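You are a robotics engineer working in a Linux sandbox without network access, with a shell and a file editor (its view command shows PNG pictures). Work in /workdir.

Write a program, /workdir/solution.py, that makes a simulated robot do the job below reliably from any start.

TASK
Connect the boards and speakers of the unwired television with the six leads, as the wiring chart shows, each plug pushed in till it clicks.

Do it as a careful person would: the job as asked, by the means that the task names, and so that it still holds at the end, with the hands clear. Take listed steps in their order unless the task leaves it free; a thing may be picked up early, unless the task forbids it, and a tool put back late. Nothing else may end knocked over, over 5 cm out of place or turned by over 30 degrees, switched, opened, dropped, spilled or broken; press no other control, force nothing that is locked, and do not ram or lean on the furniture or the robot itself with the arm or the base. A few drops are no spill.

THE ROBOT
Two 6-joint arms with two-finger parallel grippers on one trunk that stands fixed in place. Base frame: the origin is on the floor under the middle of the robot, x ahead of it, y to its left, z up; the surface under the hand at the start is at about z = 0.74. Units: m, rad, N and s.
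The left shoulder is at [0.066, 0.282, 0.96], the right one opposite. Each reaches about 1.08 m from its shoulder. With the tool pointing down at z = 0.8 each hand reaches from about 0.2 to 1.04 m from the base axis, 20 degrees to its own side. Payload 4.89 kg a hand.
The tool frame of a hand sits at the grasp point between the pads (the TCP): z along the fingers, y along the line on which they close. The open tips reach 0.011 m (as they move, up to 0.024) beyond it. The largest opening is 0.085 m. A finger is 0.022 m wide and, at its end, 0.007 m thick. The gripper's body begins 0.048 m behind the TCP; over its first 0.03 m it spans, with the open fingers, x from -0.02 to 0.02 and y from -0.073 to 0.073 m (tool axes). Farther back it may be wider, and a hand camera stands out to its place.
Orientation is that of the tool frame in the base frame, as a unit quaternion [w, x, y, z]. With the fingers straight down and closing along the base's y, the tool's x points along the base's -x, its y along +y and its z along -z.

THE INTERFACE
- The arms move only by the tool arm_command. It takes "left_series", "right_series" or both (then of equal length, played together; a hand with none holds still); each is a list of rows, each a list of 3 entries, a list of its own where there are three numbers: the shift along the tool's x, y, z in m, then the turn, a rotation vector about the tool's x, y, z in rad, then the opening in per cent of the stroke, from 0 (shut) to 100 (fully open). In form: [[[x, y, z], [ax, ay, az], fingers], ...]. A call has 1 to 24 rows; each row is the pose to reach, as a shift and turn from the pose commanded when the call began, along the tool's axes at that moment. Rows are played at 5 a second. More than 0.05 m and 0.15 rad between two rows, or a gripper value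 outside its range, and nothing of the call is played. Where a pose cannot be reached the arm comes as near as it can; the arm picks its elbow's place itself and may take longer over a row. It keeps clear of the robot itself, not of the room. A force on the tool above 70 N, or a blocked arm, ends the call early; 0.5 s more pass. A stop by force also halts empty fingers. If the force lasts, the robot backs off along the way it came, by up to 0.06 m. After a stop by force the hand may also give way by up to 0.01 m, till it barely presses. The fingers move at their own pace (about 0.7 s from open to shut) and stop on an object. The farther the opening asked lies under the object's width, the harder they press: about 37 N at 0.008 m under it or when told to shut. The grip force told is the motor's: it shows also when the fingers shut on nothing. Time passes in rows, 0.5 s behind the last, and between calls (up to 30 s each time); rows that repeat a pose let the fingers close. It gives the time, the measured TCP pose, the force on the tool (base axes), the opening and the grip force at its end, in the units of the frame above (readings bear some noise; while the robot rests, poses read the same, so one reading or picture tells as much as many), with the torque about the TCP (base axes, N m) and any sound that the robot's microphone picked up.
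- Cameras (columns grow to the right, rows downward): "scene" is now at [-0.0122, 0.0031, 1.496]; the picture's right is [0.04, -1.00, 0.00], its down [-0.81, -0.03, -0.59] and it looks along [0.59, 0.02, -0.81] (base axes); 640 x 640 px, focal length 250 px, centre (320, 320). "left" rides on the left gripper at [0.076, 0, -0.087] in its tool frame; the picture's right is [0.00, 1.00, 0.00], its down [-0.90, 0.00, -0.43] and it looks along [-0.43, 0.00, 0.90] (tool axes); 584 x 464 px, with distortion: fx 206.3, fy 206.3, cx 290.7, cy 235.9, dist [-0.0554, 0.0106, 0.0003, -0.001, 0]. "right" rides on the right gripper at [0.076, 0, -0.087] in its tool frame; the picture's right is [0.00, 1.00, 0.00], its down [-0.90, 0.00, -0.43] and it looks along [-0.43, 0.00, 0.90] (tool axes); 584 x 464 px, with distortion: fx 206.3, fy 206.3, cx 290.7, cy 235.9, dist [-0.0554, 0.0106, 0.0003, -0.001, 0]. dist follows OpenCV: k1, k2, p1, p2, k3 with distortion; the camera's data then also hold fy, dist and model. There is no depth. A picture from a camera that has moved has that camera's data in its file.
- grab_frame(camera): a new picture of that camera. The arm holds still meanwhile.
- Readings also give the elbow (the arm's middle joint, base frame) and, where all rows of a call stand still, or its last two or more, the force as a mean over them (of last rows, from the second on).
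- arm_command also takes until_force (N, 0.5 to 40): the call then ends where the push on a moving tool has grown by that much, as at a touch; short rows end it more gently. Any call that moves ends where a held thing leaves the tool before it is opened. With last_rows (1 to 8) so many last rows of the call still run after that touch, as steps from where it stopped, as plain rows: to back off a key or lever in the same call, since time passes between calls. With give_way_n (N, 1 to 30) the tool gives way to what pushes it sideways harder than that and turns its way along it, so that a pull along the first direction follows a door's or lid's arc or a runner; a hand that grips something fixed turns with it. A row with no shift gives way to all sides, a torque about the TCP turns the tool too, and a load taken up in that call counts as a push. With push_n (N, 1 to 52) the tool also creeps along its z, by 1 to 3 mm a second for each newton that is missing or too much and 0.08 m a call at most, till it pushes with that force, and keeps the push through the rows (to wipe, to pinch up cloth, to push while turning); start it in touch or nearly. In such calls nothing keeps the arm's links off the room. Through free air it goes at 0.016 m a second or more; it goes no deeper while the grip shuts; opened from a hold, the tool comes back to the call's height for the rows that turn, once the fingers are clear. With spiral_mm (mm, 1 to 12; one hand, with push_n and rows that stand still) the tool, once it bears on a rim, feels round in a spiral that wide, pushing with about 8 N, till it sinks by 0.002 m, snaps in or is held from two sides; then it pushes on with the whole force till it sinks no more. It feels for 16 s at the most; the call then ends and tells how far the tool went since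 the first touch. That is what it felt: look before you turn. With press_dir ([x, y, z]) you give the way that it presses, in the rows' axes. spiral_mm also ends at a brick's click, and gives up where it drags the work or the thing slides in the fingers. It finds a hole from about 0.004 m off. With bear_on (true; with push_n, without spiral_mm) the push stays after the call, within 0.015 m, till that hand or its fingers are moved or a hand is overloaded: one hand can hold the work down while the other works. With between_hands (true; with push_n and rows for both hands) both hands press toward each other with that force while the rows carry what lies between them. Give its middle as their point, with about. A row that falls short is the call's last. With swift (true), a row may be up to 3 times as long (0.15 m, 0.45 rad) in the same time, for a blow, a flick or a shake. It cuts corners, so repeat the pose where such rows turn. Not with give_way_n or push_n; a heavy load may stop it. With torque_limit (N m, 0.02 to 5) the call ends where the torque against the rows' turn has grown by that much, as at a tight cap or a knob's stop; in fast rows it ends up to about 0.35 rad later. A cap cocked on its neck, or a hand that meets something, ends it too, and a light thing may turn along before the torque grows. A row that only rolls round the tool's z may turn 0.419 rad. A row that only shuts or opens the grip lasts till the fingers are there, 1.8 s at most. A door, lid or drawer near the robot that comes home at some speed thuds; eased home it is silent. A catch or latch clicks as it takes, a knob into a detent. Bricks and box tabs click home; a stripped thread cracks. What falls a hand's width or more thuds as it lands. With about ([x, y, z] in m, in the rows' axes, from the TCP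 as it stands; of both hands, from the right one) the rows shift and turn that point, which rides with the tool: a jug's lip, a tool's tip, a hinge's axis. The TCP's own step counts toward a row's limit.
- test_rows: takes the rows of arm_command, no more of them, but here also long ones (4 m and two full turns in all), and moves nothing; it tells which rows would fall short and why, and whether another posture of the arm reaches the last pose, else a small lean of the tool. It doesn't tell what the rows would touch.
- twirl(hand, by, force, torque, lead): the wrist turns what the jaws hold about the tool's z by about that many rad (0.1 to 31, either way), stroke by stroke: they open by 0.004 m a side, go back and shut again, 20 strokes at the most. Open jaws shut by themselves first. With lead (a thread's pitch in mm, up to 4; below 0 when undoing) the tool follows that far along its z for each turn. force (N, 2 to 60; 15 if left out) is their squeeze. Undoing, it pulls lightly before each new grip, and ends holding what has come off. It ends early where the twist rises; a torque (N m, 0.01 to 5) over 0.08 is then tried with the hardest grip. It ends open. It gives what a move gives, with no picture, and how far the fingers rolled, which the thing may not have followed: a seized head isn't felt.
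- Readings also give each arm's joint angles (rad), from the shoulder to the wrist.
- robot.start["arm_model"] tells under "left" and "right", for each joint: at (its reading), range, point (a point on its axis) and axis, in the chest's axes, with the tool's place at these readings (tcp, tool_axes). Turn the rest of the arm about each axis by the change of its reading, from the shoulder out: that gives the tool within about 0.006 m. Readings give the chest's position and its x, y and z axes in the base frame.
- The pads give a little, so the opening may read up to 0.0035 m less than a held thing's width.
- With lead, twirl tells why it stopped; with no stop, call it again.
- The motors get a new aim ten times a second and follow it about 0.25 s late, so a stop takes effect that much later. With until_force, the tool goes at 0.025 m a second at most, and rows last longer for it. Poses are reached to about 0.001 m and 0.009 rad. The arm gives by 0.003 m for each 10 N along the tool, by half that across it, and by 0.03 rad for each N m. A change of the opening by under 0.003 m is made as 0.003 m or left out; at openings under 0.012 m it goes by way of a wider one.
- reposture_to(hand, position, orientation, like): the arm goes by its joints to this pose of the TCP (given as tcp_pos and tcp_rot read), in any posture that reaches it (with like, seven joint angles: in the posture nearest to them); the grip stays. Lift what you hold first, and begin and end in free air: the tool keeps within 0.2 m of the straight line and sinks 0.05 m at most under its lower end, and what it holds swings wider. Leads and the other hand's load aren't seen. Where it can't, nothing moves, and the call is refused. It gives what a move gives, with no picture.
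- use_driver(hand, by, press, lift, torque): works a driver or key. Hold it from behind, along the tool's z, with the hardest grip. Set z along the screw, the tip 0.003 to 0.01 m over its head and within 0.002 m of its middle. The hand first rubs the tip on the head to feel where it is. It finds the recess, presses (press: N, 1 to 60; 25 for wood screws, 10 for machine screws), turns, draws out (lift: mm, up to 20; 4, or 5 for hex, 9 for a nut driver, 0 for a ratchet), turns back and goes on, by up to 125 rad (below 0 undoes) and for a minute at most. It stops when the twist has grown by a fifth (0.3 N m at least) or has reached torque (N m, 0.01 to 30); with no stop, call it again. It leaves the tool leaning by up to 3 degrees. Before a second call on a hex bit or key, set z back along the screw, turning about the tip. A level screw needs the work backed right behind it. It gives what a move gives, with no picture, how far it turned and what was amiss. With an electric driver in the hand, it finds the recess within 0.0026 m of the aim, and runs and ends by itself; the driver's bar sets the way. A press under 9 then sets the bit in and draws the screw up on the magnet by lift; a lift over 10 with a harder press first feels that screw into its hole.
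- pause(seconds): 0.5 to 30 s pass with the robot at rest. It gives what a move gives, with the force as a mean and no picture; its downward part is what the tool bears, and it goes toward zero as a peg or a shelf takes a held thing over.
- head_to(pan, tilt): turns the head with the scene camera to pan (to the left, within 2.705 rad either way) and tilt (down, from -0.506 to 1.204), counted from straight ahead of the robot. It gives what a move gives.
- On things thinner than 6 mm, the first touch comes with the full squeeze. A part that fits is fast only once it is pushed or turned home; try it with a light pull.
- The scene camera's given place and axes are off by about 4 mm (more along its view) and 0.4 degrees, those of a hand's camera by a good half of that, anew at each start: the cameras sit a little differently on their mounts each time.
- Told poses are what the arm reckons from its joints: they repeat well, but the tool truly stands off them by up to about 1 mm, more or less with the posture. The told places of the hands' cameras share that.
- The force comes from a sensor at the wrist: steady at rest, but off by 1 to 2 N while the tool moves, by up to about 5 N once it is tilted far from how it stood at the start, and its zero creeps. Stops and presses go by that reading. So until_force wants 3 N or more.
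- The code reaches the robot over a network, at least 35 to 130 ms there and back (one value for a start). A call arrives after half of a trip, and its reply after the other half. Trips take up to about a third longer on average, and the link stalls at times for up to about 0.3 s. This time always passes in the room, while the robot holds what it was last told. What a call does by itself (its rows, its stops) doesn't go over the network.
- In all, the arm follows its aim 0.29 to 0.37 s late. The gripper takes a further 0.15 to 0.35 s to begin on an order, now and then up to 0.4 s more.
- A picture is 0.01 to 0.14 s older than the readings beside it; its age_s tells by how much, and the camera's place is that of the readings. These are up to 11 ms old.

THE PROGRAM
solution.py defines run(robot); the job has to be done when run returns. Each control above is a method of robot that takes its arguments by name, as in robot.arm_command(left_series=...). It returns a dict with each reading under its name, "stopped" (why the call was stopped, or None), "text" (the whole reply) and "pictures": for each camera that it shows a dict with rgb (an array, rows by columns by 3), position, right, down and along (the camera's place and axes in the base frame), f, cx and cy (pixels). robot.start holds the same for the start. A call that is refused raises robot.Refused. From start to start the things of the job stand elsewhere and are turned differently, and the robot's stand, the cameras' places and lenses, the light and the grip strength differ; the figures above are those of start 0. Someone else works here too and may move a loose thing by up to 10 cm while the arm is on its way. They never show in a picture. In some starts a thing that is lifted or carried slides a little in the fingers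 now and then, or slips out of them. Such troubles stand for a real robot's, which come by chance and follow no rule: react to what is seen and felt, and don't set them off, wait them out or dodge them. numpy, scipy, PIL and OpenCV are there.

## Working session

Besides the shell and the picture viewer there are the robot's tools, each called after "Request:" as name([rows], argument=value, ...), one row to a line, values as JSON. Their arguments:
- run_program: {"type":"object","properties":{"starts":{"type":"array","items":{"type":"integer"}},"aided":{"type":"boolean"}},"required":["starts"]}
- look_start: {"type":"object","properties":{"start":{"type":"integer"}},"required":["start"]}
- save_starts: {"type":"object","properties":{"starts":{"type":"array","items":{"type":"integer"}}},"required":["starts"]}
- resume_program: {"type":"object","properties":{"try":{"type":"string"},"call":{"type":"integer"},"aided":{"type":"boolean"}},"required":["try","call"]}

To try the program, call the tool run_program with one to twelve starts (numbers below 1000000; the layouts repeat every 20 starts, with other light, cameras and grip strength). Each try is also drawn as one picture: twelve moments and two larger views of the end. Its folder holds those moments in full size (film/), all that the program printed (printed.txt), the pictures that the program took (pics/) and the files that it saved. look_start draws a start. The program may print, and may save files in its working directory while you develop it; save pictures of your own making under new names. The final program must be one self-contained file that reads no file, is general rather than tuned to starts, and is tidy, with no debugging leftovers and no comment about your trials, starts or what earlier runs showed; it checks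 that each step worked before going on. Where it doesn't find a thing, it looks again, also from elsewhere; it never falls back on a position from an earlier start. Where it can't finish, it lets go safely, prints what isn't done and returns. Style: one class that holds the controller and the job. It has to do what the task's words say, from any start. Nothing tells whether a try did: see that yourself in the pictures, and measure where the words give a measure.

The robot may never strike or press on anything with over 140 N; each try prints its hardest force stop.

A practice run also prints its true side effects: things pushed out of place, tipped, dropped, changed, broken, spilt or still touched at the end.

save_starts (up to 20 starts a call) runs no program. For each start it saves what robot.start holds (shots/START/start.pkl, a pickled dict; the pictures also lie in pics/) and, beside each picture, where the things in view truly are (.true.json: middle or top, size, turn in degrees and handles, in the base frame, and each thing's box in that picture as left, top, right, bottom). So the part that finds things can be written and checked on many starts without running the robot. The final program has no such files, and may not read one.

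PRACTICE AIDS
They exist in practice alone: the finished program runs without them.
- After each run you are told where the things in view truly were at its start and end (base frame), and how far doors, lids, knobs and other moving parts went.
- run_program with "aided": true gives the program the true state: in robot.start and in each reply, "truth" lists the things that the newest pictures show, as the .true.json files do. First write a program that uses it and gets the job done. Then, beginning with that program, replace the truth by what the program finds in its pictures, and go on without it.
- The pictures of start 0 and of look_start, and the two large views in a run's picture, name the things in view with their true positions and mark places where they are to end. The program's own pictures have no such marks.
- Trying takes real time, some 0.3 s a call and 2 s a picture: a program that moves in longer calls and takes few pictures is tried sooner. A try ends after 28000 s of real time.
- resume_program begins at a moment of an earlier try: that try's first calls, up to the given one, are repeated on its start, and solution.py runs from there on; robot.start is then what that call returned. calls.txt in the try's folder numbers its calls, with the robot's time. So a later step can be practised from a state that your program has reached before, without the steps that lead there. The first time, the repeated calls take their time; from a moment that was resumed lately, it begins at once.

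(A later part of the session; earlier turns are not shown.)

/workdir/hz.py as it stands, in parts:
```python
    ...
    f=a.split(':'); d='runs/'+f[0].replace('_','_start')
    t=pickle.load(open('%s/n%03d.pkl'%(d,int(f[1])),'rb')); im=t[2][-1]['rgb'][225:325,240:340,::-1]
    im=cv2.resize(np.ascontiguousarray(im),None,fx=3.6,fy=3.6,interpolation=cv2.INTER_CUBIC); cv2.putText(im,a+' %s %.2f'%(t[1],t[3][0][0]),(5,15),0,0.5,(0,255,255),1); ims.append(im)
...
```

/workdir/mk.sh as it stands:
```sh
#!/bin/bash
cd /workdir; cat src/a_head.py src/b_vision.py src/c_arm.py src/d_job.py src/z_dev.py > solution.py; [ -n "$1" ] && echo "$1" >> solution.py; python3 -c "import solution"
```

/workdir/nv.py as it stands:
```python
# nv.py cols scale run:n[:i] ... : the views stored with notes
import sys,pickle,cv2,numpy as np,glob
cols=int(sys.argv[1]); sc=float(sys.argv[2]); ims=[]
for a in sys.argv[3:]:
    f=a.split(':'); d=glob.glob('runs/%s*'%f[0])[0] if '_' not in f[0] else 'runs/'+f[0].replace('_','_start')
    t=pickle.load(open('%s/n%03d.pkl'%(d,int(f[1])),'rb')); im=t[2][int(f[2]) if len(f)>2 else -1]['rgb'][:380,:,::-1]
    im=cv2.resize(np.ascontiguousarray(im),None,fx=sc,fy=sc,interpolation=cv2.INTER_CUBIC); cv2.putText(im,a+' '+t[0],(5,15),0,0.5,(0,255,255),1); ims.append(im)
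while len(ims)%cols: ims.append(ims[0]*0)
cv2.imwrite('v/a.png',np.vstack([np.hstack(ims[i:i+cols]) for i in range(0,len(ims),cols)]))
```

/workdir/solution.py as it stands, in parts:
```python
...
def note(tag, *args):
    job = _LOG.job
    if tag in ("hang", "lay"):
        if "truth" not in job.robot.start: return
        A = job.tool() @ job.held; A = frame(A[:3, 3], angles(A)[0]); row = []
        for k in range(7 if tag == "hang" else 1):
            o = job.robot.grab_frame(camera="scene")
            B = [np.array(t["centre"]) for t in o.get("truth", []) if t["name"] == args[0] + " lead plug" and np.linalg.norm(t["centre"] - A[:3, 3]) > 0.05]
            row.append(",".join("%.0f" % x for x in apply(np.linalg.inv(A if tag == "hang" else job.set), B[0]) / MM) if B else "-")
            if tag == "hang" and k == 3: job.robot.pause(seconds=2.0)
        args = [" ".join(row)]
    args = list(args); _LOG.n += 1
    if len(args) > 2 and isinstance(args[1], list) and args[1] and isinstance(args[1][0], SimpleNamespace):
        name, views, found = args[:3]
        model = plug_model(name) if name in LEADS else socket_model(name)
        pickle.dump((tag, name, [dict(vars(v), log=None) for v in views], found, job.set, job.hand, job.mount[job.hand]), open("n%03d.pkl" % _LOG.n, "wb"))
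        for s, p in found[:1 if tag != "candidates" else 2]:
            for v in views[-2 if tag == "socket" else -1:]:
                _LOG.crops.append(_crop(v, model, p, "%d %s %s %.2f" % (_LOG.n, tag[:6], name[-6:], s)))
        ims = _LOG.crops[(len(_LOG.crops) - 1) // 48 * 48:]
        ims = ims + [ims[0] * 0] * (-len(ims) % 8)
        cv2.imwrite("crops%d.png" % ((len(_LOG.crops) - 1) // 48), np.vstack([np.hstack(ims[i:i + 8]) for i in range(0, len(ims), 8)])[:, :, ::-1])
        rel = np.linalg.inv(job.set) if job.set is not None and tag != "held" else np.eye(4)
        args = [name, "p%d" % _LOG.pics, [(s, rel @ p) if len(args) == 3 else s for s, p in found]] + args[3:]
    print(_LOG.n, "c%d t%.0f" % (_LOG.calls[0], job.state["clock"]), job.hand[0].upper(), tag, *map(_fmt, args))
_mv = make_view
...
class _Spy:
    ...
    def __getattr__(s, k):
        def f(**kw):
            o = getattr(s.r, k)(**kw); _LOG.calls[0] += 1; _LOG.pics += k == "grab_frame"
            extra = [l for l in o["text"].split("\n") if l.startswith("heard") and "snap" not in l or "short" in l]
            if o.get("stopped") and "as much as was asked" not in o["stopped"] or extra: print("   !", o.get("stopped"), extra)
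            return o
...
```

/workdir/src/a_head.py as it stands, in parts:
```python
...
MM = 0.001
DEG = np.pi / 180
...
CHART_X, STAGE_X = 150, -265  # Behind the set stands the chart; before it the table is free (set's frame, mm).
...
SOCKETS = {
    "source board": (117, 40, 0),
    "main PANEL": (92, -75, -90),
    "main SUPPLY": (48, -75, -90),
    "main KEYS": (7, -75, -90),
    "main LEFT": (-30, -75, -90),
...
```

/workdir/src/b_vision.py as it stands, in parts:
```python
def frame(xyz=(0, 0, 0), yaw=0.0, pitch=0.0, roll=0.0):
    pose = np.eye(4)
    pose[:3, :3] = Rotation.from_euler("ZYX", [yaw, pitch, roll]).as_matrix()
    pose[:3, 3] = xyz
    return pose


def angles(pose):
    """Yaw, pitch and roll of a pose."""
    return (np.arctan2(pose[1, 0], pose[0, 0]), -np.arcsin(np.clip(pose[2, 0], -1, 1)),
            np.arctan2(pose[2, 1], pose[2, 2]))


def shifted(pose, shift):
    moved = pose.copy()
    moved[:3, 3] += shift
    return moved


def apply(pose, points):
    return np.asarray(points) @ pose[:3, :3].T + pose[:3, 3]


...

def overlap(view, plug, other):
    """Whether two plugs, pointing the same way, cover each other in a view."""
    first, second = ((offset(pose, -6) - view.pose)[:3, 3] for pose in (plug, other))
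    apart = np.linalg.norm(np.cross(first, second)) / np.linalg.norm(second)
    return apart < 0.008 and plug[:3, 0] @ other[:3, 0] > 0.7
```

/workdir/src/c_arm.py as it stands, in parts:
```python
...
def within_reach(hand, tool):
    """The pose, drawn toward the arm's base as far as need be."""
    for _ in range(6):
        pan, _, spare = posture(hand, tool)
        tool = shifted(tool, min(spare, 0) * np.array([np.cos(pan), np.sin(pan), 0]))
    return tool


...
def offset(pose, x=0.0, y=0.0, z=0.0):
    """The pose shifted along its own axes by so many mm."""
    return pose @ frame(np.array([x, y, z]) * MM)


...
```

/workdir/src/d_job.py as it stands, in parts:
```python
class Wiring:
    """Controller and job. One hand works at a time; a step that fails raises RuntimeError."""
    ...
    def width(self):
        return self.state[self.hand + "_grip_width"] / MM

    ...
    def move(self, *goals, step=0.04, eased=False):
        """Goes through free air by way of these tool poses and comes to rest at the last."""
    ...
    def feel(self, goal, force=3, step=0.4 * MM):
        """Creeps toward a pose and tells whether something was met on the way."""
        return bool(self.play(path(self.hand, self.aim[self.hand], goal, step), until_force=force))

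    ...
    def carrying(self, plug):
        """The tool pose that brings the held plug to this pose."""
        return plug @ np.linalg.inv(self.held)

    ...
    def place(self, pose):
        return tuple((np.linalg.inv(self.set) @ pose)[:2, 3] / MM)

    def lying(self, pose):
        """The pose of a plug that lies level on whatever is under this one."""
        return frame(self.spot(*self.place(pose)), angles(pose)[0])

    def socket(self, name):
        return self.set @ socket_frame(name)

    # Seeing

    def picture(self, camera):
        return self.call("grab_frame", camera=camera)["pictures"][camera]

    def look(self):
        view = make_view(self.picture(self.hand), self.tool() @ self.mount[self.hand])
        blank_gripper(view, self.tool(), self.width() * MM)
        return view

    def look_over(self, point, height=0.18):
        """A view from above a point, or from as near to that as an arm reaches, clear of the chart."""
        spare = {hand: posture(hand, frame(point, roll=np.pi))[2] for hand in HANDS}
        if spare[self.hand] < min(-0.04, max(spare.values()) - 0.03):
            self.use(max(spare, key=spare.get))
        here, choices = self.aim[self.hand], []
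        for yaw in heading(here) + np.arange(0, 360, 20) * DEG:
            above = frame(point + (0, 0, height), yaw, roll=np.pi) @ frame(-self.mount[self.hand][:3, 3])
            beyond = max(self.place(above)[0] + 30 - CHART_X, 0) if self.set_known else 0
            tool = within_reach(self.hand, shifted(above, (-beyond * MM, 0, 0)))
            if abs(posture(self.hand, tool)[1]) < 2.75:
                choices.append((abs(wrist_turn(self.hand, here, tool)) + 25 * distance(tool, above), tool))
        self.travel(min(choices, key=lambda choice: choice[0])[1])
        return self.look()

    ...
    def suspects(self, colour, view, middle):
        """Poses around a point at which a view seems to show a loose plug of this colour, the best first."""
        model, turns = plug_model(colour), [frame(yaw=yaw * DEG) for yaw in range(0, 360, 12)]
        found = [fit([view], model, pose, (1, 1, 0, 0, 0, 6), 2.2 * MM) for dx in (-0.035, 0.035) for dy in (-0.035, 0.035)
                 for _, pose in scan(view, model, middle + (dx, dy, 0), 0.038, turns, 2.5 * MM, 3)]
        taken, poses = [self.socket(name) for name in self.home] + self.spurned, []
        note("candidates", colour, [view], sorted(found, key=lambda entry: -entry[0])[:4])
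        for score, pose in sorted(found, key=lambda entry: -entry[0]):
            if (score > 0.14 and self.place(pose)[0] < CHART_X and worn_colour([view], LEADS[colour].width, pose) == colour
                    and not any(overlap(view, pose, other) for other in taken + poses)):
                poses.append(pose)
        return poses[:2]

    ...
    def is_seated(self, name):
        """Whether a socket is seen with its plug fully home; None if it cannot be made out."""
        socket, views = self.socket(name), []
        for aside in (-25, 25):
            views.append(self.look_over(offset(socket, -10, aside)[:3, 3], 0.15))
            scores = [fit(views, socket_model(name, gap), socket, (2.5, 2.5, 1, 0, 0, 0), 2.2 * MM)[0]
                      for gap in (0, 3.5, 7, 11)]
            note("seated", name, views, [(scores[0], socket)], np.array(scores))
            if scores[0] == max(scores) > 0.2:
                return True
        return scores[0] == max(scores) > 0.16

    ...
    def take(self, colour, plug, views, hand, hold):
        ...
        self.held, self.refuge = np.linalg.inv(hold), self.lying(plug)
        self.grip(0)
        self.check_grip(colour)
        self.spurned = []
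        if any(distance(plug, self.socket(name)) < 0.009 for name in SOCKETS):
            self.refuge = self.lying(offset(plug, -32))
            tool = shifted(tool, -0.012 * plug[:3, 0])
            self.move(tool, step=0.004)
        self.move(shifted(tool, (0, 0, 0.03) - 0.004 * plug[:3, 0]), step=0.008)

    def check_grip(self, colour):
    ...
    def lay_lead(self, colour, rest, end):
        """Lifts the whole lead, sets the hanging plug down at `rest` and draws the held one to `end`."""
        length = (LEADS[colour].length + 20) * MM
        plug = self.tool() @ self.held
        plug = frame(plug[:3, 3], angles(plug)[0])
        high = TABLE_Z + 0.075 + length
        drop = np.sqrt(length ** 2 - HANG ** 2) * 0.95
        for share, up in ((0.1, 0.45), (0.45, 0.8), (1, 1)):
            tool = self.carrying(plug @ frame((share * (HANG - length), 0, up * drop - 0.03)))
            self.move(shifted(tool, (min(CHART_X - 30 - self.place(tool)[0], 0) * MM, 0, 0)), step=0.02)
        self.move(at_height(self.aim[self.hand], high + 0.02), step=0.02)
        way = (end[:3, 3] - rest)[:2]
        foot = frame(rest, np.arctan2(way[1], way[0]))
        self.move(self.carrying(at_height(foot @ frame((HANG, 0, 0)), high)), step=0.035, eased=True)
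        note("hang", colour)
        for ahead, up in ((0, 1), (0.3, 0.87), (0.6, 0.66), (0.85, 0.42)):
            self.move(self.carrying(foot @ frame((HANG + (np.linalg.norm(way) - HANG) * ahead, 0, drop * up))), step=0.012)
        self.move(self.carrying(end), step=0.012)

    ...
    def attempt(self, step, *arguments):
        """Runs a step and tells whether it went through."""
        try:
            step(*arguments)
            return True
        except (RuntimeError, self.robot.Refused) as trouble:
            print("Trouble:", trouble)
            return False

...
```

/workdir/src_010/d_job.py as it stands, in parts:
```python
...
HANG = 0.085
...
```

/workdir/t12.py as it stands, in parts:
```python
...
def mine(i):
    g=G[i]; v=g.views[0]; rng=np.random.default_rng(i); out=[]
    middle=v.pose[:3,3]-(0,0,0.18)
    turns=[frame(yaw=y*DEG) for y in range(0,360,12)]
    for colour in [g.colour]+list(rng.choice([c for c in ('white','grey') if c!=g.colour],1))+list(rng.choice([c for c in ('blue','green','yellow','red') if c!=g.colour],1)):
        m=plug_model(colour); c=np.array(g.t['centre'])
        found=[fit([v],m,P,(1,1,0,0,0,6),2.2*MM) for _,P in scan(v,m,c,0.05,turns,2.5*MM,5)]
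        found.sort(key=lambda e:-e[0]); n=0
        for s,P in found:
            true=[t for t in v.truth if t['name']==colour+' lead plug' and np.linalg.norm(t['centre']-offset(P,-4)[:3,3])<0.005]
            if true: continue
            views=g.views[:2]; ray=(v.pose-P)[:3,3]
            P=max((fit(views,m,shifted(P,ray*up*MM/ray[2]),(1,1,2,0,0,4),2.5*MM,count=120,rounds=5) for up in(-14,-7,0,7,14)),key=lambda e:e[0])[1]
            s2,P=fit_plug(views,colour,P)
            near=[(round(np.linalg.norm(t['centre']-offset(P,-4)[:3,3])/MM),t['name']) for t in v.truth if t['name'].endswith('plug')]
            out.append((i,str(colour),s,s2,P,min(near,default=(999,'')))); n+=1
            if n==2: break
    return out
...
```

```bash
cd /workdir; python3 - <<'E'
b=open('src/b_vision.py').read()
b=b[:b.index('def overlap')]+'''def overlap(view, plug, other):
    """Whether the bodies of two plugs cover each other in a view."""
    first, second = ((offset(pose, -7) - view.pose)[:3, 3] for pose in (plug, other))
    return np.linalg.norm(np.cross(first, second)) < 0.008 * np.linalg.norm(second)
'''
open('src/b_vision.py','w').write(b)
d=open('src/d_job.py').read()
d=d.replace('''        taken, poses = [self.socket(name) for name in self.home] + self.spurned, []
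''','''        taken = [offset(self.socket(name), 11) for name in SOCKETS] + [self.socket(name) for name in self.home] + self.spurned
        poses = []
''')
d=d.replace('''        self.move(shifted(tool, (0, 0, 0.03) - 0.004 * plug[:3, 0]), step=0.008)
''','''        if self.feel(shifted(tool, (0, 0, 0.03) - 0.004 * plug[:3, 0]), force=10, step=3 * MM):
            raise RuntimeError(f"the {colour} plug does not come up freely")
''')
d=d.replace('''        for share, up in ((0.1, 0.45), (0.45, 0.8), (1, 1)):
            tool = self.carrying(plug @ frame((share * (HANG - length), 0, up * drop - 0.03)))
            self.move(shifted(tool, (min(CHART_X - 30 - self.place(tool)[0], 0) * MM, 0, 0)), step=0.02)
''','''        self.move(*(self.off_chart(self.carrying(plug @ frame((share * (HANG - length), 0, up * drop - 0.03))))
                    for share, up in ((0.1, 0.45), (0.45, 0.8), (1, 1))), step=0.02)
''')
d=d.replace('''            beyond = max(self.place(above)[0] + 30 - CHART_X, 0) if self.set_known else 0
            tool = within_reach(self.hand, shifted(above, (-beyond * MM, 0, 0)))
''','''            tool = within_reach(self.hand, self.off_chart(above) if self.set_known else above)
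''')
d=d.replace('''    # Seeing
''','''    def off_chart(self, tool):
        """The tool's pose, drawn back if it would come near the chart."""
        return shifted(tool, min(CHART_X - 30 - self.place(tool)[0], 0) * MM * self.set[:3, 0])

    # Seeing
''')
d=d.replace('"""Whether a socket is seen with its plug fully home; None if it cannot be made out."""','"""Whether a socket is seen with its plug fully home."""')
open('src/d_job.py','w').write(d)
E
cat > src/z_dev.py <<'E'


import pickle, time, builtins
_LOG = SimpleNamespace(job=None, n=0, crops=[], t0=time.time(), pics=0, truth=[], calls=0, troubles=[], file=None)
def _out(*a):
    if _LOG.file is None: _LOG.file = open("log.txt", "w")
    builtins.print(*a, file=_LOG.file, flush=True)
def print(*a):
    _out("  ", *a); _LOG.troubles.append(" ".join(map(str, a)).replace("Trouble: ", "")[:70])
def _fmt(v):
    if isinstance(v, np.ndarray) and v.shape == (4, 4):
        return "<%s|%s>" % (" ".join("%.1f" % x for x in v[:3, 3] / MM), " ".join("%.1f" % (a / DEG) for a in angles(v)))
    if isinstance(v, np.ndarray): return "[" + " ".join("%.2f" % x for x in v.ravel()) + "]"
    if isinstance(v, (float, np.floating)): return "%.2f" % v
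    if isinstance(v, (list, tuple)): return "(" + " ".join(_fmt(x) for x in v) + ")"
    return str(v)
def note(tag, *args):
    job = _LOG.job
    if tag == "hang": return
    args = list(args); _LOG.n += 1
    if len(args) > 2 and isinstance(args[1], list) and args[1] and isinstance(args[1][0], SimpleNamespace):
        name, views, found = args[:3]
        pickle.dump((tag, name, [dict(vars(v), log=None) for v in views], found, job.set, job.hand, job.mount[job.hand]), open("n%03d.pkl" % _LOG.n, "wb"))
        rel = np.linalg.inv(job.set) if job.set is not None and tag != "held" else np.eye(4)
        args = [name, "p%d" % _LOG.pics, [(s, rel @ p) if len(args) == 3 else s for s, p in found]] + args[3:]
        if tag in ("plug", "held"):
            P = found[0][1] if tag == "plug" else job.tool() @ found[0][1]
            T = [t for t in _LOG.truth if t["name"] == name + " lead plug" and np.linalg.norm(t["centre"] - P[:3, 3]) < 0.03]
            if T: args.append("TRUE(%s p%d)" % (",".join("%.0f" % x for x in apply(np.linalg.inv(P), T[0]["centre"]) / MM + (4.1, 0, 0)), 90 - T[0]["tilt"]))
    _out(_LOG.n, "c%d t%.0f" % (_LOG.calls, job.state["clock"]), job.hand[0].upper(), tag, *map(_fmt, args))
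_mv = make_view
def make_view(picture, pose=None):
    v = _mv(picture, pose); v.rgb = picture["rgb"]; return v
_lk = Wiring.look
def _look(self):
    v = _lk(self); v.tool = self.tool(); v.opening = self.state[self.hand + "_grip_width"]; return v
Wiring.look = _look
class _Spy:
    def __init__(s, r): s.r = r; s.start = r.start; s.Refused = r.Refused
    def __getattr__(s, k):
        def f(**kw):
            o = getattr(s.r, k)(**kw); _LOG.calls += 1; _LOG.pics += k == "grab_frame"
            if k == "grab_frame": _LOG.truth = o.get("truth", [])
            extra = [l[:90] for l in o["text"].split("\n") if l.startswith("heard") and l != "heard: snap" or "short" in l]
            if o.get("stopped") and "as much as was asked" not in o["stopped"] or extra:
                _out("   ! c%d" % _LOG.calls, (o.get("stopped") or "")[:90], extra)
                if any("pop" in l for l in extra): _LOG.troubles.append("POP")
            return o
        return f
def run(robot):
    job = _LOG.job = Wiring(_Spy(robot))
    if globals().get("ONLY"):
        _cn = job.connect
        job.connect = lambda c: _cn(c) if c in ONLY else None
        globals()["ROUNDS"] = 1
    if globals().get("inject"): inject(job)
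    job.run()
    builtins.print(" | ".join(_LOG.troubles)[-700:], "| real %.0f s" % (time.time() - _LOG.t0))
E
cat > brief.py <<'E'
import sys,re
# compact log: one line per step
for run in sys.argv[1:]:
  out=[];line='';seat=[]
  for l in open('runs/'+run.replace('_','_start')+'/log.txt'):
    l=l.rstrip(); m=re.match(r'(\d+) c(\d+) t(\d+) (\w) (\w+) ?(.*)',l)
    if not m:
        out.append(line); line=''; out.append('  '+l.strip()[:130]); continue
    n,c,t,h,tag,r=m.groups(); tr=re.search(r'TRUE\((.*)\)',r); tr='T'+tr[1] if tr else ''
    if tag=='candidates':
        f=re.findall(r'\((-?[\d.]+) <',r)
        if line.endswith(']') and r.split()[0] in line: line+='[%s]'%f[0]
        else: out.append(line); line='%s c%s %s %s [%s]'%(n,c,h,r.split()[0],f[0] if f else '')
    elif tag=='plug':
        f=re.search(r'\(\((-?[\d.]+) <(.*?)\|(.*?)>',r); p=[round(float(x)) for x in f[2].split()+f[3].split()]
        new=' {%s %s %s}'%(f[1],','.join(map(str,p if p[4] or p[5] else p[:4])),tr)
        line=re.sub(r' \{[^}]*\}(?= [LR][+-]\S*$)','',line)+new
    elif tag=='grasp': f=r.split(); line+=' %s%s%s%s'%(f[0][0].upper(),'+' if f[1]=='1' else '-',int(f[2])*int(f[1]),'STAGE' if f[3]=='True' else '')
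    elif tag=='touch': line+=' tch'+r[:-1]
    elif tag=='width':
        if ' w'+str(round(float(r))) not in line: line+=' w'+str(round(float(r)))
    elif tag=='held': f=re.search(r'\((-?[\d.]+)\) <(.*?)\|(.*?)>',r); line+=' held%s(%s %s)'%(f[1],f[2].split()[0],tr)
    elif tag=='socket': f=re.search(r'(.*) p\d+ \((-?[\d.]+)\) <(.*?)\|',r); line+=' %s%s(%s)'%(f[1][-5:],f[2],','.join(f[3].split()[:2]))
    elif tag=='roof': line+=' roof'+r.split('|')[0].split()[-1]
    elif tag=='push': f=re.findall(r'-?[\d.]+',r); line+=' %.0f:%.0f'%(float(f[1]),float(f[4]))+('!' if 'True' in r else '')
    elif tag=='seated':
        f=[int(round(100*float(x))) for x in re.search(r'\[(.*)\]',r)[1].split()]
        if not line.startswith('seat'): out.append(line); line='seat %s'%n
        line+=' %d/%d'%(f[0],max(f[1:]))
    elif tag in('front','before','mount'): pass
    elif tag=='set': out.append(line); line='%s c%s set %s med %s'%(n,c,re.search(r'<.*>',r)[0],sorted(re.search(r'\[(.*)\]',r)[1].split())[5])
    else: out.append(line); line='%s c%s %s %s %s'%(n,c,h,tag,r[:150])
  print('==',run); print('\n'.join(l for l in out+[line] if l))
E
./mk.sh
```

```text
(no output)
```

Request:
run_program(starts=[21,22,39,25,35,26], aided=true)

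```text
start 21: the program ran to its end; ended at 4124 s after 1293 calls; force stops 0; side effects: none; picture: runs/012_start21/film.png
truly, at the start (base frame, m): white lead middle [0.862, -0.246, 0.751]; white lead plug middle [0.768, -0.246, 0.752], turned 0.0 degrees; white lead plug middle [0.957, -0.248, 0.752], turned 178.0 degrees; red lead middle [0.84, 0.37, 0.751]; red lead plug middle [0.723, 0.37, 0.752], turned 0.0 degrees; red lead plug middle [0.957, 0.37, 0.752], turned -180.0 degrees; yellow lead middle [0.84, 0.43, 0.751]; yellow lead plug middle [0.736, 0.43, 0.752], turned 5.0 degrees; yellow lead plug middle [0.944, 0.43, 0.752], turned 175.0 degrees; grey lead middle [0.862, -0.306, 0.751]; grey lead plug middle [0.755, -0.305, 0.752], turned -3.0 degrees; grey lead plug middle [0.968, -0.308, 0.752], turned -179.0 degrees; blue lead middle [0.861, -0.361, 0.75]; blue lead plug middle [0.725, -0.36, 0.752], turned -7.0 degrees; blue lead plug middle [0.998, -0.363, 0.752], turned 179.0 degrees; green lead middle [0.84, 0.49, 0.751]
truly, at the end (base frame, m): white lead middle [0.918, 0.087, 0.772]; white lead plug middle [0.937, 0.011, 0.778], turned -79.0 degrees; white lead plug middle [0.957, 0.122, 0.778], turned -32.0 degrees; red lead middle [0.891, 0.068, 0.776]; red lead plug middle [0.908, 0.182, 0.769], turned -94.0 degrees; red lead plug middle [0.859, -0.044, 0.778], turned 86.0 degrees; yellow lead middle [0.814, 0.187, 0.772]; yellow lead plug middle [0.787, 0.267, 0.778], turned -42.0 degrees; grey lead middle [0.821, 0.087, 0.774]; grey lead plug middle [0.735, 0.101, 0.778], turned 106.0 degrees; grey lead plug middle [0.853, 0.01, 0.778], turned 62.0 degrees; blue lead middle [0.82, 0.136, 0.769]; blue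 lead plug middle [0.751, 0.216, 0.778], turned -174.0 degrees; blue lead plug middle [0.816, 0.01, 0.778], turned -86.0 degrees; green lead middle [0.753, 0.053, 0.772]; green lead plug middle [0.781, 0.01, 0.778], turned 7.0 degrees
the fingers' way at the red plug | POP | the red plug did not click into the supply outlet socket | the television was not found | the television was not found | the television was not found | the television was not found | the television was not found | the television was not found | the television was not found | the television was not found | the television was not found | the television was not found | the television was not found | the television was not found | the television was not found | the television was not found | the television was not found | the television was not found | the television was not found | the television was not found | Not plugged in: main SUPPLY, supply outlet | real 6644 s

start 22: the program ran to its end; ended at 7522 s after 2358 calls; force stops 0; side effects: none; picture: runs/012_start22/film.png
truly, at the start (base frame, m): white lead middle [0.829, -0.282, 0.751]; white lead plug middle [0.735, -0.283, 0.752], turned 1.0 degrees; white lead plug middle [0.923, -0.28, 0.752], turned 180.0 degrees; red lead middle [0.84, 0.32, 0.751]; red lead plug middle [0.723, 0.32, 0.752], turned 0.0 degrees; red lead plug middle [0.956, 0.32, 0.752], turned -180.0 degrees; yellow lead middle [0.84, 0.38, 0.751]; yellow lead plug middle [0.736, 0.38, 0.752], turned 5.0 degrees; yellow lead plug middle [0.944, 0.38, 0.752], turned 175.0 degrees; grey lead middle [0.83, -0.342, 0.751]; grey lead plug middle [0.723, -0.343, 0.752], turned -2.0 degrees; grey lead plug middle [0.936, -0.34, 0.752], turned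 -178.0 degrees; blue lead middle [0.83, -0.397, 0.75]; blue lead plug middle [0.694, -0.398, 0.752], turned -5.0 degrees; blue lead plug middle [0.967, -0.395, 0.752], turned 180.0 degrees; green lead middle [0.84, 0.441, 0.751]
truly, at the end (base frame, m): white lead middle [0.915, 0.056, 0.777]; white lead plug middle [0.946, -0.032, 0.769], turned 104.0 degrees; white lead plug middle [0.891, 0.144, 0.769], turned -87.0 degrees; red lead middle [0.84, 0.32, 0.751]; red lead plug middle [0.723, 0.32, 0.752], turned -27.0 degrees; yellow lead middle [0.815, 0.136, 0.772]; yellow lead plug middle [0.788, 0.216, 0.778], turned -100.0 degrees; yellow lead plug middle [0.86, 0.151, 0.778], turned 179.0 degrees; grey lead middle [0.822, 0.036, 0.774]; grey lead plug middle [0.736, 0.05, 0.778], turned 19.0 degrees; grey lead plug middle [0.853, -0.041, 0.778], turned 165.0 degrees; blue lead middle [0.82, 0.085, 0.769]; blue lead plug middle [0.752, 0.165, 0.778], turned -34.0 degrees; blue lead plug middle [0.816, -0.041, 0.778], turned 143.0 degrees; green lead middle [0.754, 0.002, 0.772]; green lead plug middle [0.782, -0.041, 0.778], turned 61.0 degrees
not found | the television was not found | the television was not found | the television was not found | the television was not found | the television was not found | the television was not found | the television was not found | the television was not found | the television was not found | the television was not found | the television was not found | the television was not found | the television was not found | the television was not found | the television was not found | the television was not found | the television was not found | the television was not found | the television was not found | the television was not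 found | Not plugged in: source board, main PANEL, main SUPPLY, supply outlet | real 11589 s

start 39: the program ran to its end; ended at 2787 s after 1129 calls; force stops 0; side effects: none; picture: runs/012_start39/film.png
truly, at the start (base frame, m): white lead middle [0.84, -0.205, 0.751]; white lead plug middle [0.746, -0.202, 0.752], turned -1.0 degrees; white lead plug middle [0.934, -0.208, 0.752], turned 177.0 degrees; red lead middle [0.84, 0.42, 0.751]; red lead plug middle [0.723, 0.42, 0.752], turned 0.0 degrees; red lead plug middle [0.957, 0.42, 0.752], turned -180.0 degrees; yellow lead middle [0.84, 0.48, 0.751]; yellow lead plug middle [0.736, 0.48, 0.752], turned 5.0 degrees; yellow lead plug middle [0.944, 0.48, 0.752], turned 175.0 degrees; grey lead middle [0.838, -0.265, 0.751]; grey lead plug middle [0.732, -0.262, 0.752], turned -4.0 degrees; grey lead plug middle [0.945, -0.268, 0.752], turned 180.0 degrees; blue lead middle [0.837, -0.32, 0.75]; blue lead plug middle [0.7, -0.316, 0.752], turned -8.0 degrees; blue lead plug middle [0.973, -0.324, 0.752], turned 178.0 degrees; green lead middle [0.84, 0.54, 0.751]
truly, at the end (base frame, m): white lead middle [0.932, 0.135, 0.772]; white lead plug middle [0.933, 0.06, 0.778], turned -30.0 degrees; white lead plug middle [0.952, 0.171, 0.778], turned -162.0 degrees; red lead middle [0.897, 0.139, 0.775]; red lead plug middle [0.902, 0.252, 0.779], turned -89.0 degrees; red lead plug middle [0.871, 0.031, 0.778], turned 80.0 degrees; yellow lead middle [0.809, 0.237, 0.772]; yellow lead plug middle [0.781, 0.316, 0.778], turned -152.0 degrees; yellow lead plug middle [0.854, 0.252, 0.778], turned 121.0 degrees; grey lead middle [0.817, 0.136, 0.774]; grey lead plug middle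 [0.848, 0.059, 0.778], turned -17.0 degrees; blue lead middle [0.814, 0.185, 0.77]; blue lead plug middle [0.745, 0.265, 0.778], turned -91.0 degrees; blue lead plug middle [0.811, 0.059, 0.778], turned -89.0 degrees; green lead middle [0.748, 0.102, 0.772]; green lead plug middle [0.777, 0.059, 0.778], turned 53.0 degrees
rs' way at the red plug | POP | something is in the fingers' way at the red plug | no loose red plug was found | something is in the fingers' way at the red plug | POP | something is in the fingers' way at the red plug | no loose red plug was found | something is in the fingers' way at the red plug | POP | something is in the fingers' way at the red plug | no loose red plug was found | something is in the fingers' way at the red plug | no loose red plug was found | POP | something is in the fingers' way at the red plug | no loose red plug was found | something is in the fingers' way at the red plug | POP | the red plug missed the roof of the supply outlet socket | Not plugged in: main SUPPLY | real 4765 s

start 25: the program ran to its end; ended at 833 s after 354 calls; force stops 0; side effects: none; picture: runs/012_start25/film.png
truly, at the start (base frame, m): white lead middle [0.746, -0.155, 0.751]; white lead plug middle [0.652, -0.158, 0.752], turned 2.0 degrees; white lead plug middle [0.84, -0.152, 0.752], turned -179.0 degrees; red lead middle [0.74, 0.47, 0.751]; red lead plug middle [0.623, 0.47, 0.752], turned 0.0 degrees; red lead plug middle [0.857, 0.47, 0.752], turned -180.0 degrees; yellow lead middle [0.74, 0.53, 0.751]; yellow lead plug middle [0.636, 0.53, 0.752], turned 5.0 degrees; yellow lead plug middle [0.844, 0.53, 0.752], turned 175.0 degrees; grey lead middle [0.747, -0.215, 0.751]; grey lead plug middle [0.641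, -0.218, 0.752], turned -1.0 degrees; grey lead plug middle [0.854, -0.212, 0.752], turned -177.0 degrees; blue lead middle [0.749, -0.27, 0.75]; blue lead plug middle [0.612, -0.274, 0.752], turned -4.0 degrees; blue lead plug middle [0.885, -0.266, 0.752], turned -179.0 degrees; green lead middle [0.74, 0.59, 0.751]
truly, at the end (base frame, m): white lead middle [0.838, 0.184, 0.772]; white lead plug middle [0.838, 0.109, 0.778], turned -92.0 degrees; white lead plug middle [0.858, 0.22, 0.778], turned -170.0 degrees; red lead middle [0.813, 0.199, 0.771]; red lead plug middle [0.808, 0.3, 0.777], turned 89.0 degrees; red lead plug middle [0.794, 0.109, 0.778], turned -75.0 degrees; yellow lead middle [0.715, 0.286, 0.772]; yellow lead plug middle [0.76, 0.301, 0.778], turned 89.0 degrees; grey lead middle [0.722, 0.186, 0.773]; grey lead plug middle [0.636, 0.2, 0.778], turned 21.0 degrees; grey lead plug middle [0.753, 0.109, 0.778], turned 169.0 degrees; blue lead middle [0.72, 0.235, 0.769]; blue lead plug middle [0.716, 0.109, 0.778], turned -88.0 degrees; green lead middle [0.653, 0.152, 0.772]; green lead plug middle [0.682, 0.109, 0.778], turned 4.0 degrees; green lead plug middle [0.626, 0.109, 0.778], turned 126.0 degrees
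All twelve plugs are home. | real 1363 s

start 35: the program ran to its end; ended at 884 s after 360 calls; force stops 0; side effects: none; picture: runs/012_start35/film.png
truly, at the start (base frame, m): white lead middle [0.724, -0.244, 0.751]; white lead plug middle [0.629, -0.247, 0.752], turned 2.0 degrees; white lead plug middle [0.818, -0.242, 0.752], turned -179.0 degrees; red lead middle [0.74, 0.37, 0.751]; red lead plug middle [0.623, 0.37, 0.752], turned 0.0 degrees; red lead plug middle [0.857, 0.37, 0.752], turned -180.0 degrees; yellow lead middle [0.74, 0.43, 0.751]; yellow lead plug middle [0.636, 0.43, 0.752], turned 5.0 degrees; yellow lead plug middle [0.844, 0.43, 0.752], turned 175.0 degrees; grey lead middle [0.725, -0.304, 0.751]; grey lead plug middle [0.619, -0.307, 0.752], turned -1.0 degrees; grey lead plug middle [0.832, -0.301, 0.752], turned -177.0 degrees; blue lead middle [0.727, -0.359, 0.75]; blue lead plug middle [0.59, -0.363, 0.752], turned -4.0 degrees; blue lead plug middle [0.863, -0.356, 0.752], turned -179.0 degrees; green lead middle [0.74, 0.49, 0.751]
truly, at the end (base frame, m): white lead middle [0.819, 0.085, 0.772]; white lead plug middle [0.838, 0.009, 0.778], turned -116.0 degrees; white lead plug middle [0.858, 0.12, 0.778], turned -92.0 degrees; red lead middle [0.821, 0.1, 0.778]; red lead plug middle [0.808, 0.201, 0.778], turned -107.0 degrees; red lead plug middle [0.794, 0.009, 0.778], turned 36.0 degrees; yellow lead middle [0.715, 0.186, 0.772]; yellow lead plug middle [0.76, 0.201, 0.778], turned 21.0 degrees; grey lead middle [0.722, 0.086, 0.773]; grey lead plug middle [0.636, 0.1, 0.778], turned 17.0 degrees; grey lead plug middle [0.753, 0.009, 0.778], turned -87.0 degrees; blue lead middle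 [0.72, 0.135, 0.769]; blue lead plug middle [0.716, 0.009, 0.778], turned -22.0 degrees; green lead middle [0.654, 0.052, 0.772]; green lead plug middle [0.682, 0.009, 0.778], turned -157.0 degrees; green lead plug middle [0.626, 0.009, 0.778], turned 163.0 degrees
All twelve plugs are home. | real 1436 s

start 26: the program ran to its end; ended at 814 s after 341 calls; force stops 0; side effects: none; picture: runs/012_start26/film.png
truly, at the start (base frame, m): white lead middle [0.746, -0.187, 0.751]; white lead plug middle [0.652, -0.189, 0.752], turned 1.0 degrees; white lead plug middle [0.84, -0.186, 0.752], turned -180.0 degrees; red lead middle [0.74, 0.42, 0.751]; red lead plug middle [0.623, 0.42, 0.752], turned 0.0 degrees; red lead plug middle [0.857, 0.42, 0.752], turned -180.0 degrees; yellow lead middle [0.74, 0.48, 0.751]; yellow lead plug middle [0.636, 0.48, 0.752], turned 5.0 degrees; yellow lead plug middle [0.844, 0.48, 0.752], turned 175.0 degrees; grey lead middle [0.747, -0.247, 0.751]; grey lead plug middle [0.64, -0.249, 0.752], turned -1.0 degrees; grey lead plug middle [0.854, -0.245, 0.752], turned -177.0 degrees; blue lead middle [0.748, -0.302, 0.75]; blue lead plug middle [0.611, -0.305, 0.752], turned -5.0 degrees; blue lead plug middle [0.884, -0.3, 0.752], turned -180.0 degrees; green lead middle [0.74, 0.54, 0.751]
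truly, at the end (base frame, m): white lead middle [0.838, 0.134, 0.773]; white lead plug middle [0.838, 0.059, 0.778], turned -40.0 degrees; white lead plug middle [0.858, 0.17, 0.778], turned -163.0 degrees; red lead middle [0.796, 0.151, 0.771]; red lead plug middle [0.808, 0.251, 0.778], turned -133.0 degrees; red lead plug middle [0.794, 0.059, 0.778], turned -89.0 degrees; yellow lead middle [0.715, 0.236, 0.772]; yellow lead plug middle [0.76, 0.251, 0.778], turned 119.0 degrees; grey lead middle [0.722, 0.136, 0.773]; grey lead plug middle [0.636, 0.15, 0.778], turned 88.0 degrees; grey lead plug middle [0.753, 0.059, 0.778], turned 176.0 degrees; blue lead middle [0.72, 0.185, 0.769]; blue lead plug middle [0.716, 0.059, 0.778], turned 41.0 degrees; green lead middle [0.654, 0.102, 0.772]; green lead plug middle [0.682, 0.059, 0.778], turned -127.0 degrees; green lead plug middle [0.626, 0.059, 0.778], turned -159.0 degrees
All twelve plugs are home. | real 1356 s
```

```bash
cd /workdir; python3 brief.py 012_21 | head -34 | cut -c1-250; python3 brief.py 012_22 | sed -n 10,20p | cut -c1-250;  python3 brief.py 012_39 | sed -n 12,26p | cut -c1-250
```

```text
== 012_21
3 c15 set <847.8 79.2 740.0|0.1 -0.0 0.0> med 0.31
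4 c19 R blue [0.35] R+-15 {0.36 -129,-440,12,179 T-2,-1,0 p0} tch0.3 w11 held0.04(0.9 T-2,-0,0 p-3) eaker0.35(2.4,-0.6) roof7.1 1:11!
16 c52 L blue [0.14][0.28][0.10][0.17][0.35] R+0 {0.22 -32,-55,26,-128 T-0,0,2 p0} tch2.2 w11 held0.19(0.8 T-1,-1,1 p0)  LEFT0.39(1.2,1.0) roof7.1 0:10!
32 c90 L yellow [0.41] L+0 {0.40 -114,351,11,179 T-0,-1,1 p0} tch1.1 w15 held0.20(0.1 T-0,-0,1 p0) board0.39(1.6,0.6) roof6.7 0:9!
44 c118 L yellow [0.39] L-0 {0.35 -60,-26,26,-91 T-1,1,2 p0} tch1.9 w15 held0.10(-1.4 T1,1,-0 p0) utlet0.34(-1.1,-0.6) roof7.4 0:11!
56 c140 L green [0.31] L+0 {0.32 -93,411,10,-180 T1,-0,2 p0} tch2.2 w11 held0.23(2.2 T-2,-0,1 p0) RIGHT0.35(-0.1,0.0) roof7.1 1:11!
68 c169 L green [0.28] L+0 {0.23 -76,100,28,99 T-0,0,1 p0} tch0.6 w11 held0.20(-0.6 T-0,0,1 p0) eaker0.32(-0.1,-0.1) roof7.1 0:11!
80 c196 R grey [0.39] R+0 {0.40 -97,-385,11,179 T-1,-1,1 p0} tch0.5 w19 held0.21(0.1 T-0,-1,0 p-1) board0.42(1.2,-0.1) roof6.7 0:14!
92 c228 L grey [0.29] L--10 {0.23 99,-34,28,-23 T-0,-0,1 p2} tch0.3 w19 held0.20(-0.7 T-0,1,0 p1)  KEYS0.32(-0.5,-0.6) roof7.1 0:9!
104 c254 R white [0.50] R+0STAGE {0.49 -82,-326,12,180 T-1,-0,0 p0} tch0.5 w27
111 c279 R white [0.56] L+35 {0.46 -265,-185,4,-91 T-1,-0,1 p0} tch0.4 w27 held0.15(-0.1 T-1,0,1 p-4) PANEL0.40(1.2,1.8) roof6.1 -1:11!
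123 c310 L white [0.33] L+10 {0.34 47,115,28,110 T-0,-0,0 p0} tch0.6 w27 held0.24(1.5 T-1,-0,1 p0) board0.39(-0.9,1.3) roof6.5 0:14!
135 c333 L red [0.35] L+0 {0.36 -127,290,13,-180 T-1,0,-1 p0} w23 held0.23(-0.5 T-1,-0,0 p-4) utlet0.38(-0.1,0.2) roof7.1 -3:14 -1:11
147 c364 L red [0.41] L+10 {0.36 22,-112,36,-103 T0,0,2 p0} tch11.2
  Trouble: something is in the fingers' way at the red plug
153 c373 L red [0.37][0.21][0.11][0.19] {0.07 51,-71,52,-11 }
158 c386 R red [0.46][0.18][0.10][0.07][0.11][0.10][0.11][0.08][0.08][0.09][0.01][0.01]
  Trouble: no loose red plug was found
170 c413 L red [0.40] L+10 {0.33 22,-112,35,-102 T1,0,3 p0} tch11.6
  Trouble: something is in the fingers' way at the red plug
176 c427 L red [0.24] L+0 {0.23 63,124,36,91 T1,1,2 p-4} w23
  ! c440  ['heard: pop']
 w23 held0.25(0.5 T-0,-1,2 p-4) utlet0.41(0.3,-0.0) roof5.7 -1:9!
seat 187 32/25 39/23 35/22 35/22 39/25 38/25 33/19 31/20 33/28 41/31 29/27
198 c481 L red [0.33] L+10 {0.36 15,-111,35,-105 T-0,1,3 p0} tch11.1
  Trouble: something is in the fingers' way at the red plug
204 c490 L red [0.37][0.22][0.10][0.42][0.16] {0.09 47,-55,40,-12 }
210 c505 R red [0.09][0.16][0.21][0.07][0.10][0.12][0.09][0.07][0.03][0.01][0.01]
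  Trouble: no loose red plug was found
221 c530 L red [0.39] L+10 {0.30 16,-111,34,-107 T0,-0,3 p0} tch12.2
  Trouble: something is in the fingers' way at the red plug
227 c544 L red [0.22] L+0 {0.22 63,124,36,91 T1,1,2 p-4} w23
  ! c557  ['heard: pop']
70 c172 L green [0.42] L+0 {0.34 -78,99,25,98 T-0,-0,3 p0} tch2.7 w11 held0.20(1.2 T-0,-1,1 p-1) eaker0.40(-0.0,-0.0) roof6.1 0:10!
82 c197 R grey [0.41] R+0 {0.40 -127,-374,12,-179 T-1,-0,-0 p0} w19 held0.24(-0.0 T-0,-0,0 p0) board0.40(0.8,0.5) roof7.2 0:11!
93 c225 R grey [0.31] L--15 {0.29 98,-36,26,-23 T-1,-0,2 p0} tch1.3 w19 held0.20(-1.3 T1,-0,1 p0)  KEYS0.35(-2.8,0.7) roof6.1 -2:14 1:9!
106 c254 R white [0.45] R+0STAGE {0.50 -115,-316,12,-179 T-1,-0,1 p0} tch0.9 w27
113 c279 R white [0.51] R-35 {0.38 -265,-185,3,-90 T-1,-1,2 p0} tch1.0 w27 held0.21(-1.5 T0,-0,0 p0) PANEL0.01(-1.8,0.7)
  Trouble: the main PANEL socket is not where it was
123 c313 set <559.2 -144.9 740.0|0.2 -0.0 0.0> med -0.03
124 c320 set <578.4 446.0 740.0|-16.6 -0.0 0.0> med -0.02
125 c329 set <561.9 -179.4 740.0|0.4 -0.0 0.0> med -0.03
126 c333 set <576.3 -38.3 740.0|3.6 -0.0 0.0> med -0.03
127 c342 set <869.0 -8.5 740.0|-0.2 -0.0 0.0> med 0.00
83 c213 L green [0.35] L+0 {0.37 -76,100,27,97 T1,-0,1 p0} tch1.4 w11 held0.22(1.0 T-1,-0,1 p0) eaker0.37(0.1,0.1) roof7.0 0:10!
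95 c238 R grey [0.35] R+0 {0.36 -118,-390,12,179 T-1,1,-0 p0} tch0.5 w19 held0.19(0.7 T-1,0,-1 p0) board0.41(0.9,-1.2) roof7.5 1:12!
107 c270 L grey [0.29] L+5 {0.27 88,-58,26,-35 T0,-0,3 p1} tch1.6 w19 held0.29(0.4 T-1,-0,0 p1)  KEYS0.40(0.9,0.8) roof6.9 0:10!
119 c293 L white [0.56] R+0STAGE {0.43 -103,-331,12,178 T-0,-0,0 p0} tch1.2 w27
126 c321 R white [0.56] L+20 {0.46 -265,-185,2,-91 T0,-0,3 p0} tch2.2 w27 held0.25(0.9 T-0,-0,1 p-1) PANEL0.48(-0.3,0.4) roof6.8 -3:14 -1:10!
139 c354 L white [0.37] L--5 {0.38 46,114,27,112 T0,-0,1 p0} tch1.5 w27 held0.17(-0.6 T0,1,1 p0) board0.39(-2.6,0.0) roof6.4 1:15!
151 c376 L red [0.42] L+0 {0.42 -119,291,12,180 T-0,-0,0 p0} tch0.5 w23 held0.29(0.1 T-1,-0,1 p0) utlet0.40(1.4,-1.5) roof6.8 -0:9!
163 c404 L red [0.42] L+5 {0.40 41,-116,40,-97 T-1,0,2 p8} w23 held0.29(0.5 T-0,0,2 p8) UPPLY0.45(1.7,0.9) roof7.2 -3:19 -3:20
  Trouble: the red plug did not click into the main SUPPLY socket
175 c439 set <842.0 129.0 740.0|0.4 -0.0 0.0> med 0.20
176 c441 L red [0.41] L+5 {0.41 43,-106,37,-93 T-1,-0,2 p7} tch0.5 w23
  Trouble: the red plug does not come up freely
183 c456 L red [0.41] L+5 {0.35 45,-105,37,-92 T-1,-0,2 p7} tch1.0 w23
  Trouble: the red plug does not come up freely
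190 c471 L red [0.33] L+0 {0.34 60,126,37,91 T-1,-0,1 p2} w23
```

```bash
cd /workdir; grep -n "^1[12][0-9] .*\(held\|socket\)" runs/012_start22/log.txt | cut -c1-150; sed -n '/^16[3-9] /p;/^17[0-4] /p' runs/012_start39/log.txt | cut -c1-170;  python3 nv.py 2 1.3 012_21:147 012_22:121 012_39:170 012_39:176
```

```text
121:121 c299 t751 R held white p53 (0.21) <-1.5 -0.0 -0.0|0.0 0.0 -0.0> TRUE(0,-0,0 p0)
122:122 c299 t751 R socket main PANEL p53 (0.01) <-1.8 0.7 0.0|-0.0 -0.0 0.0>
163 c404 t1030 L candidates red p65 ((0.42 <40.3 -116.0 37.5|-95.5 -0.0 0.0>) (0.21 <90.1 -76.0 37.5|-88.3 -0.0 0.0>) (0.19 <94.5 -76.1 37.5|-92.8 -0.0 0.0>) (0.13 <102.9
164 c406 t1036 L plug red p66 ((0.39 <40.7 -116.2 40.0|-96.9 -0.0 0.0>)) TRUE(-1,0,2 p8)
165 c406 t1036 L grasp left 1 5 False
166 c409 t1047 L before red p67 ((0.43 <40.7 -116.2 40.0|-96.9 -0.0 0.0>))
167 c409 t1047 L plug red p67 ((0.40 <40.9 -116.1 40.3|-97.2 -0.0 0.0>)) TRUE(-1,0,2 p8)
168 c414 t1061 L width 22.60
169 c416 t1066 L width 22.60
170 c417 t1066 L held red p68 (0.29) <0.5 0.2 0.0|0.0 0.0 -0.0> TRUE(-0,0,2 p8)
171 c417 t1066 L socket main SUPPLY p68 (0.45) <1.7 0.9 0.0|0.0 -0.0 0.0>
172 c419 t1073 L roof <-3.1 -0.5 7.2|-0.5 0.1 -0.1>
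173 c421 t1078 L push 4.50 [-2.94 -0.00 0.35] [19.23 4.67 -2.30] False
174 c423 t1080 L push 8 [-2.84 -0.00 0.25] [19.93 4.96 -3.00] False
```

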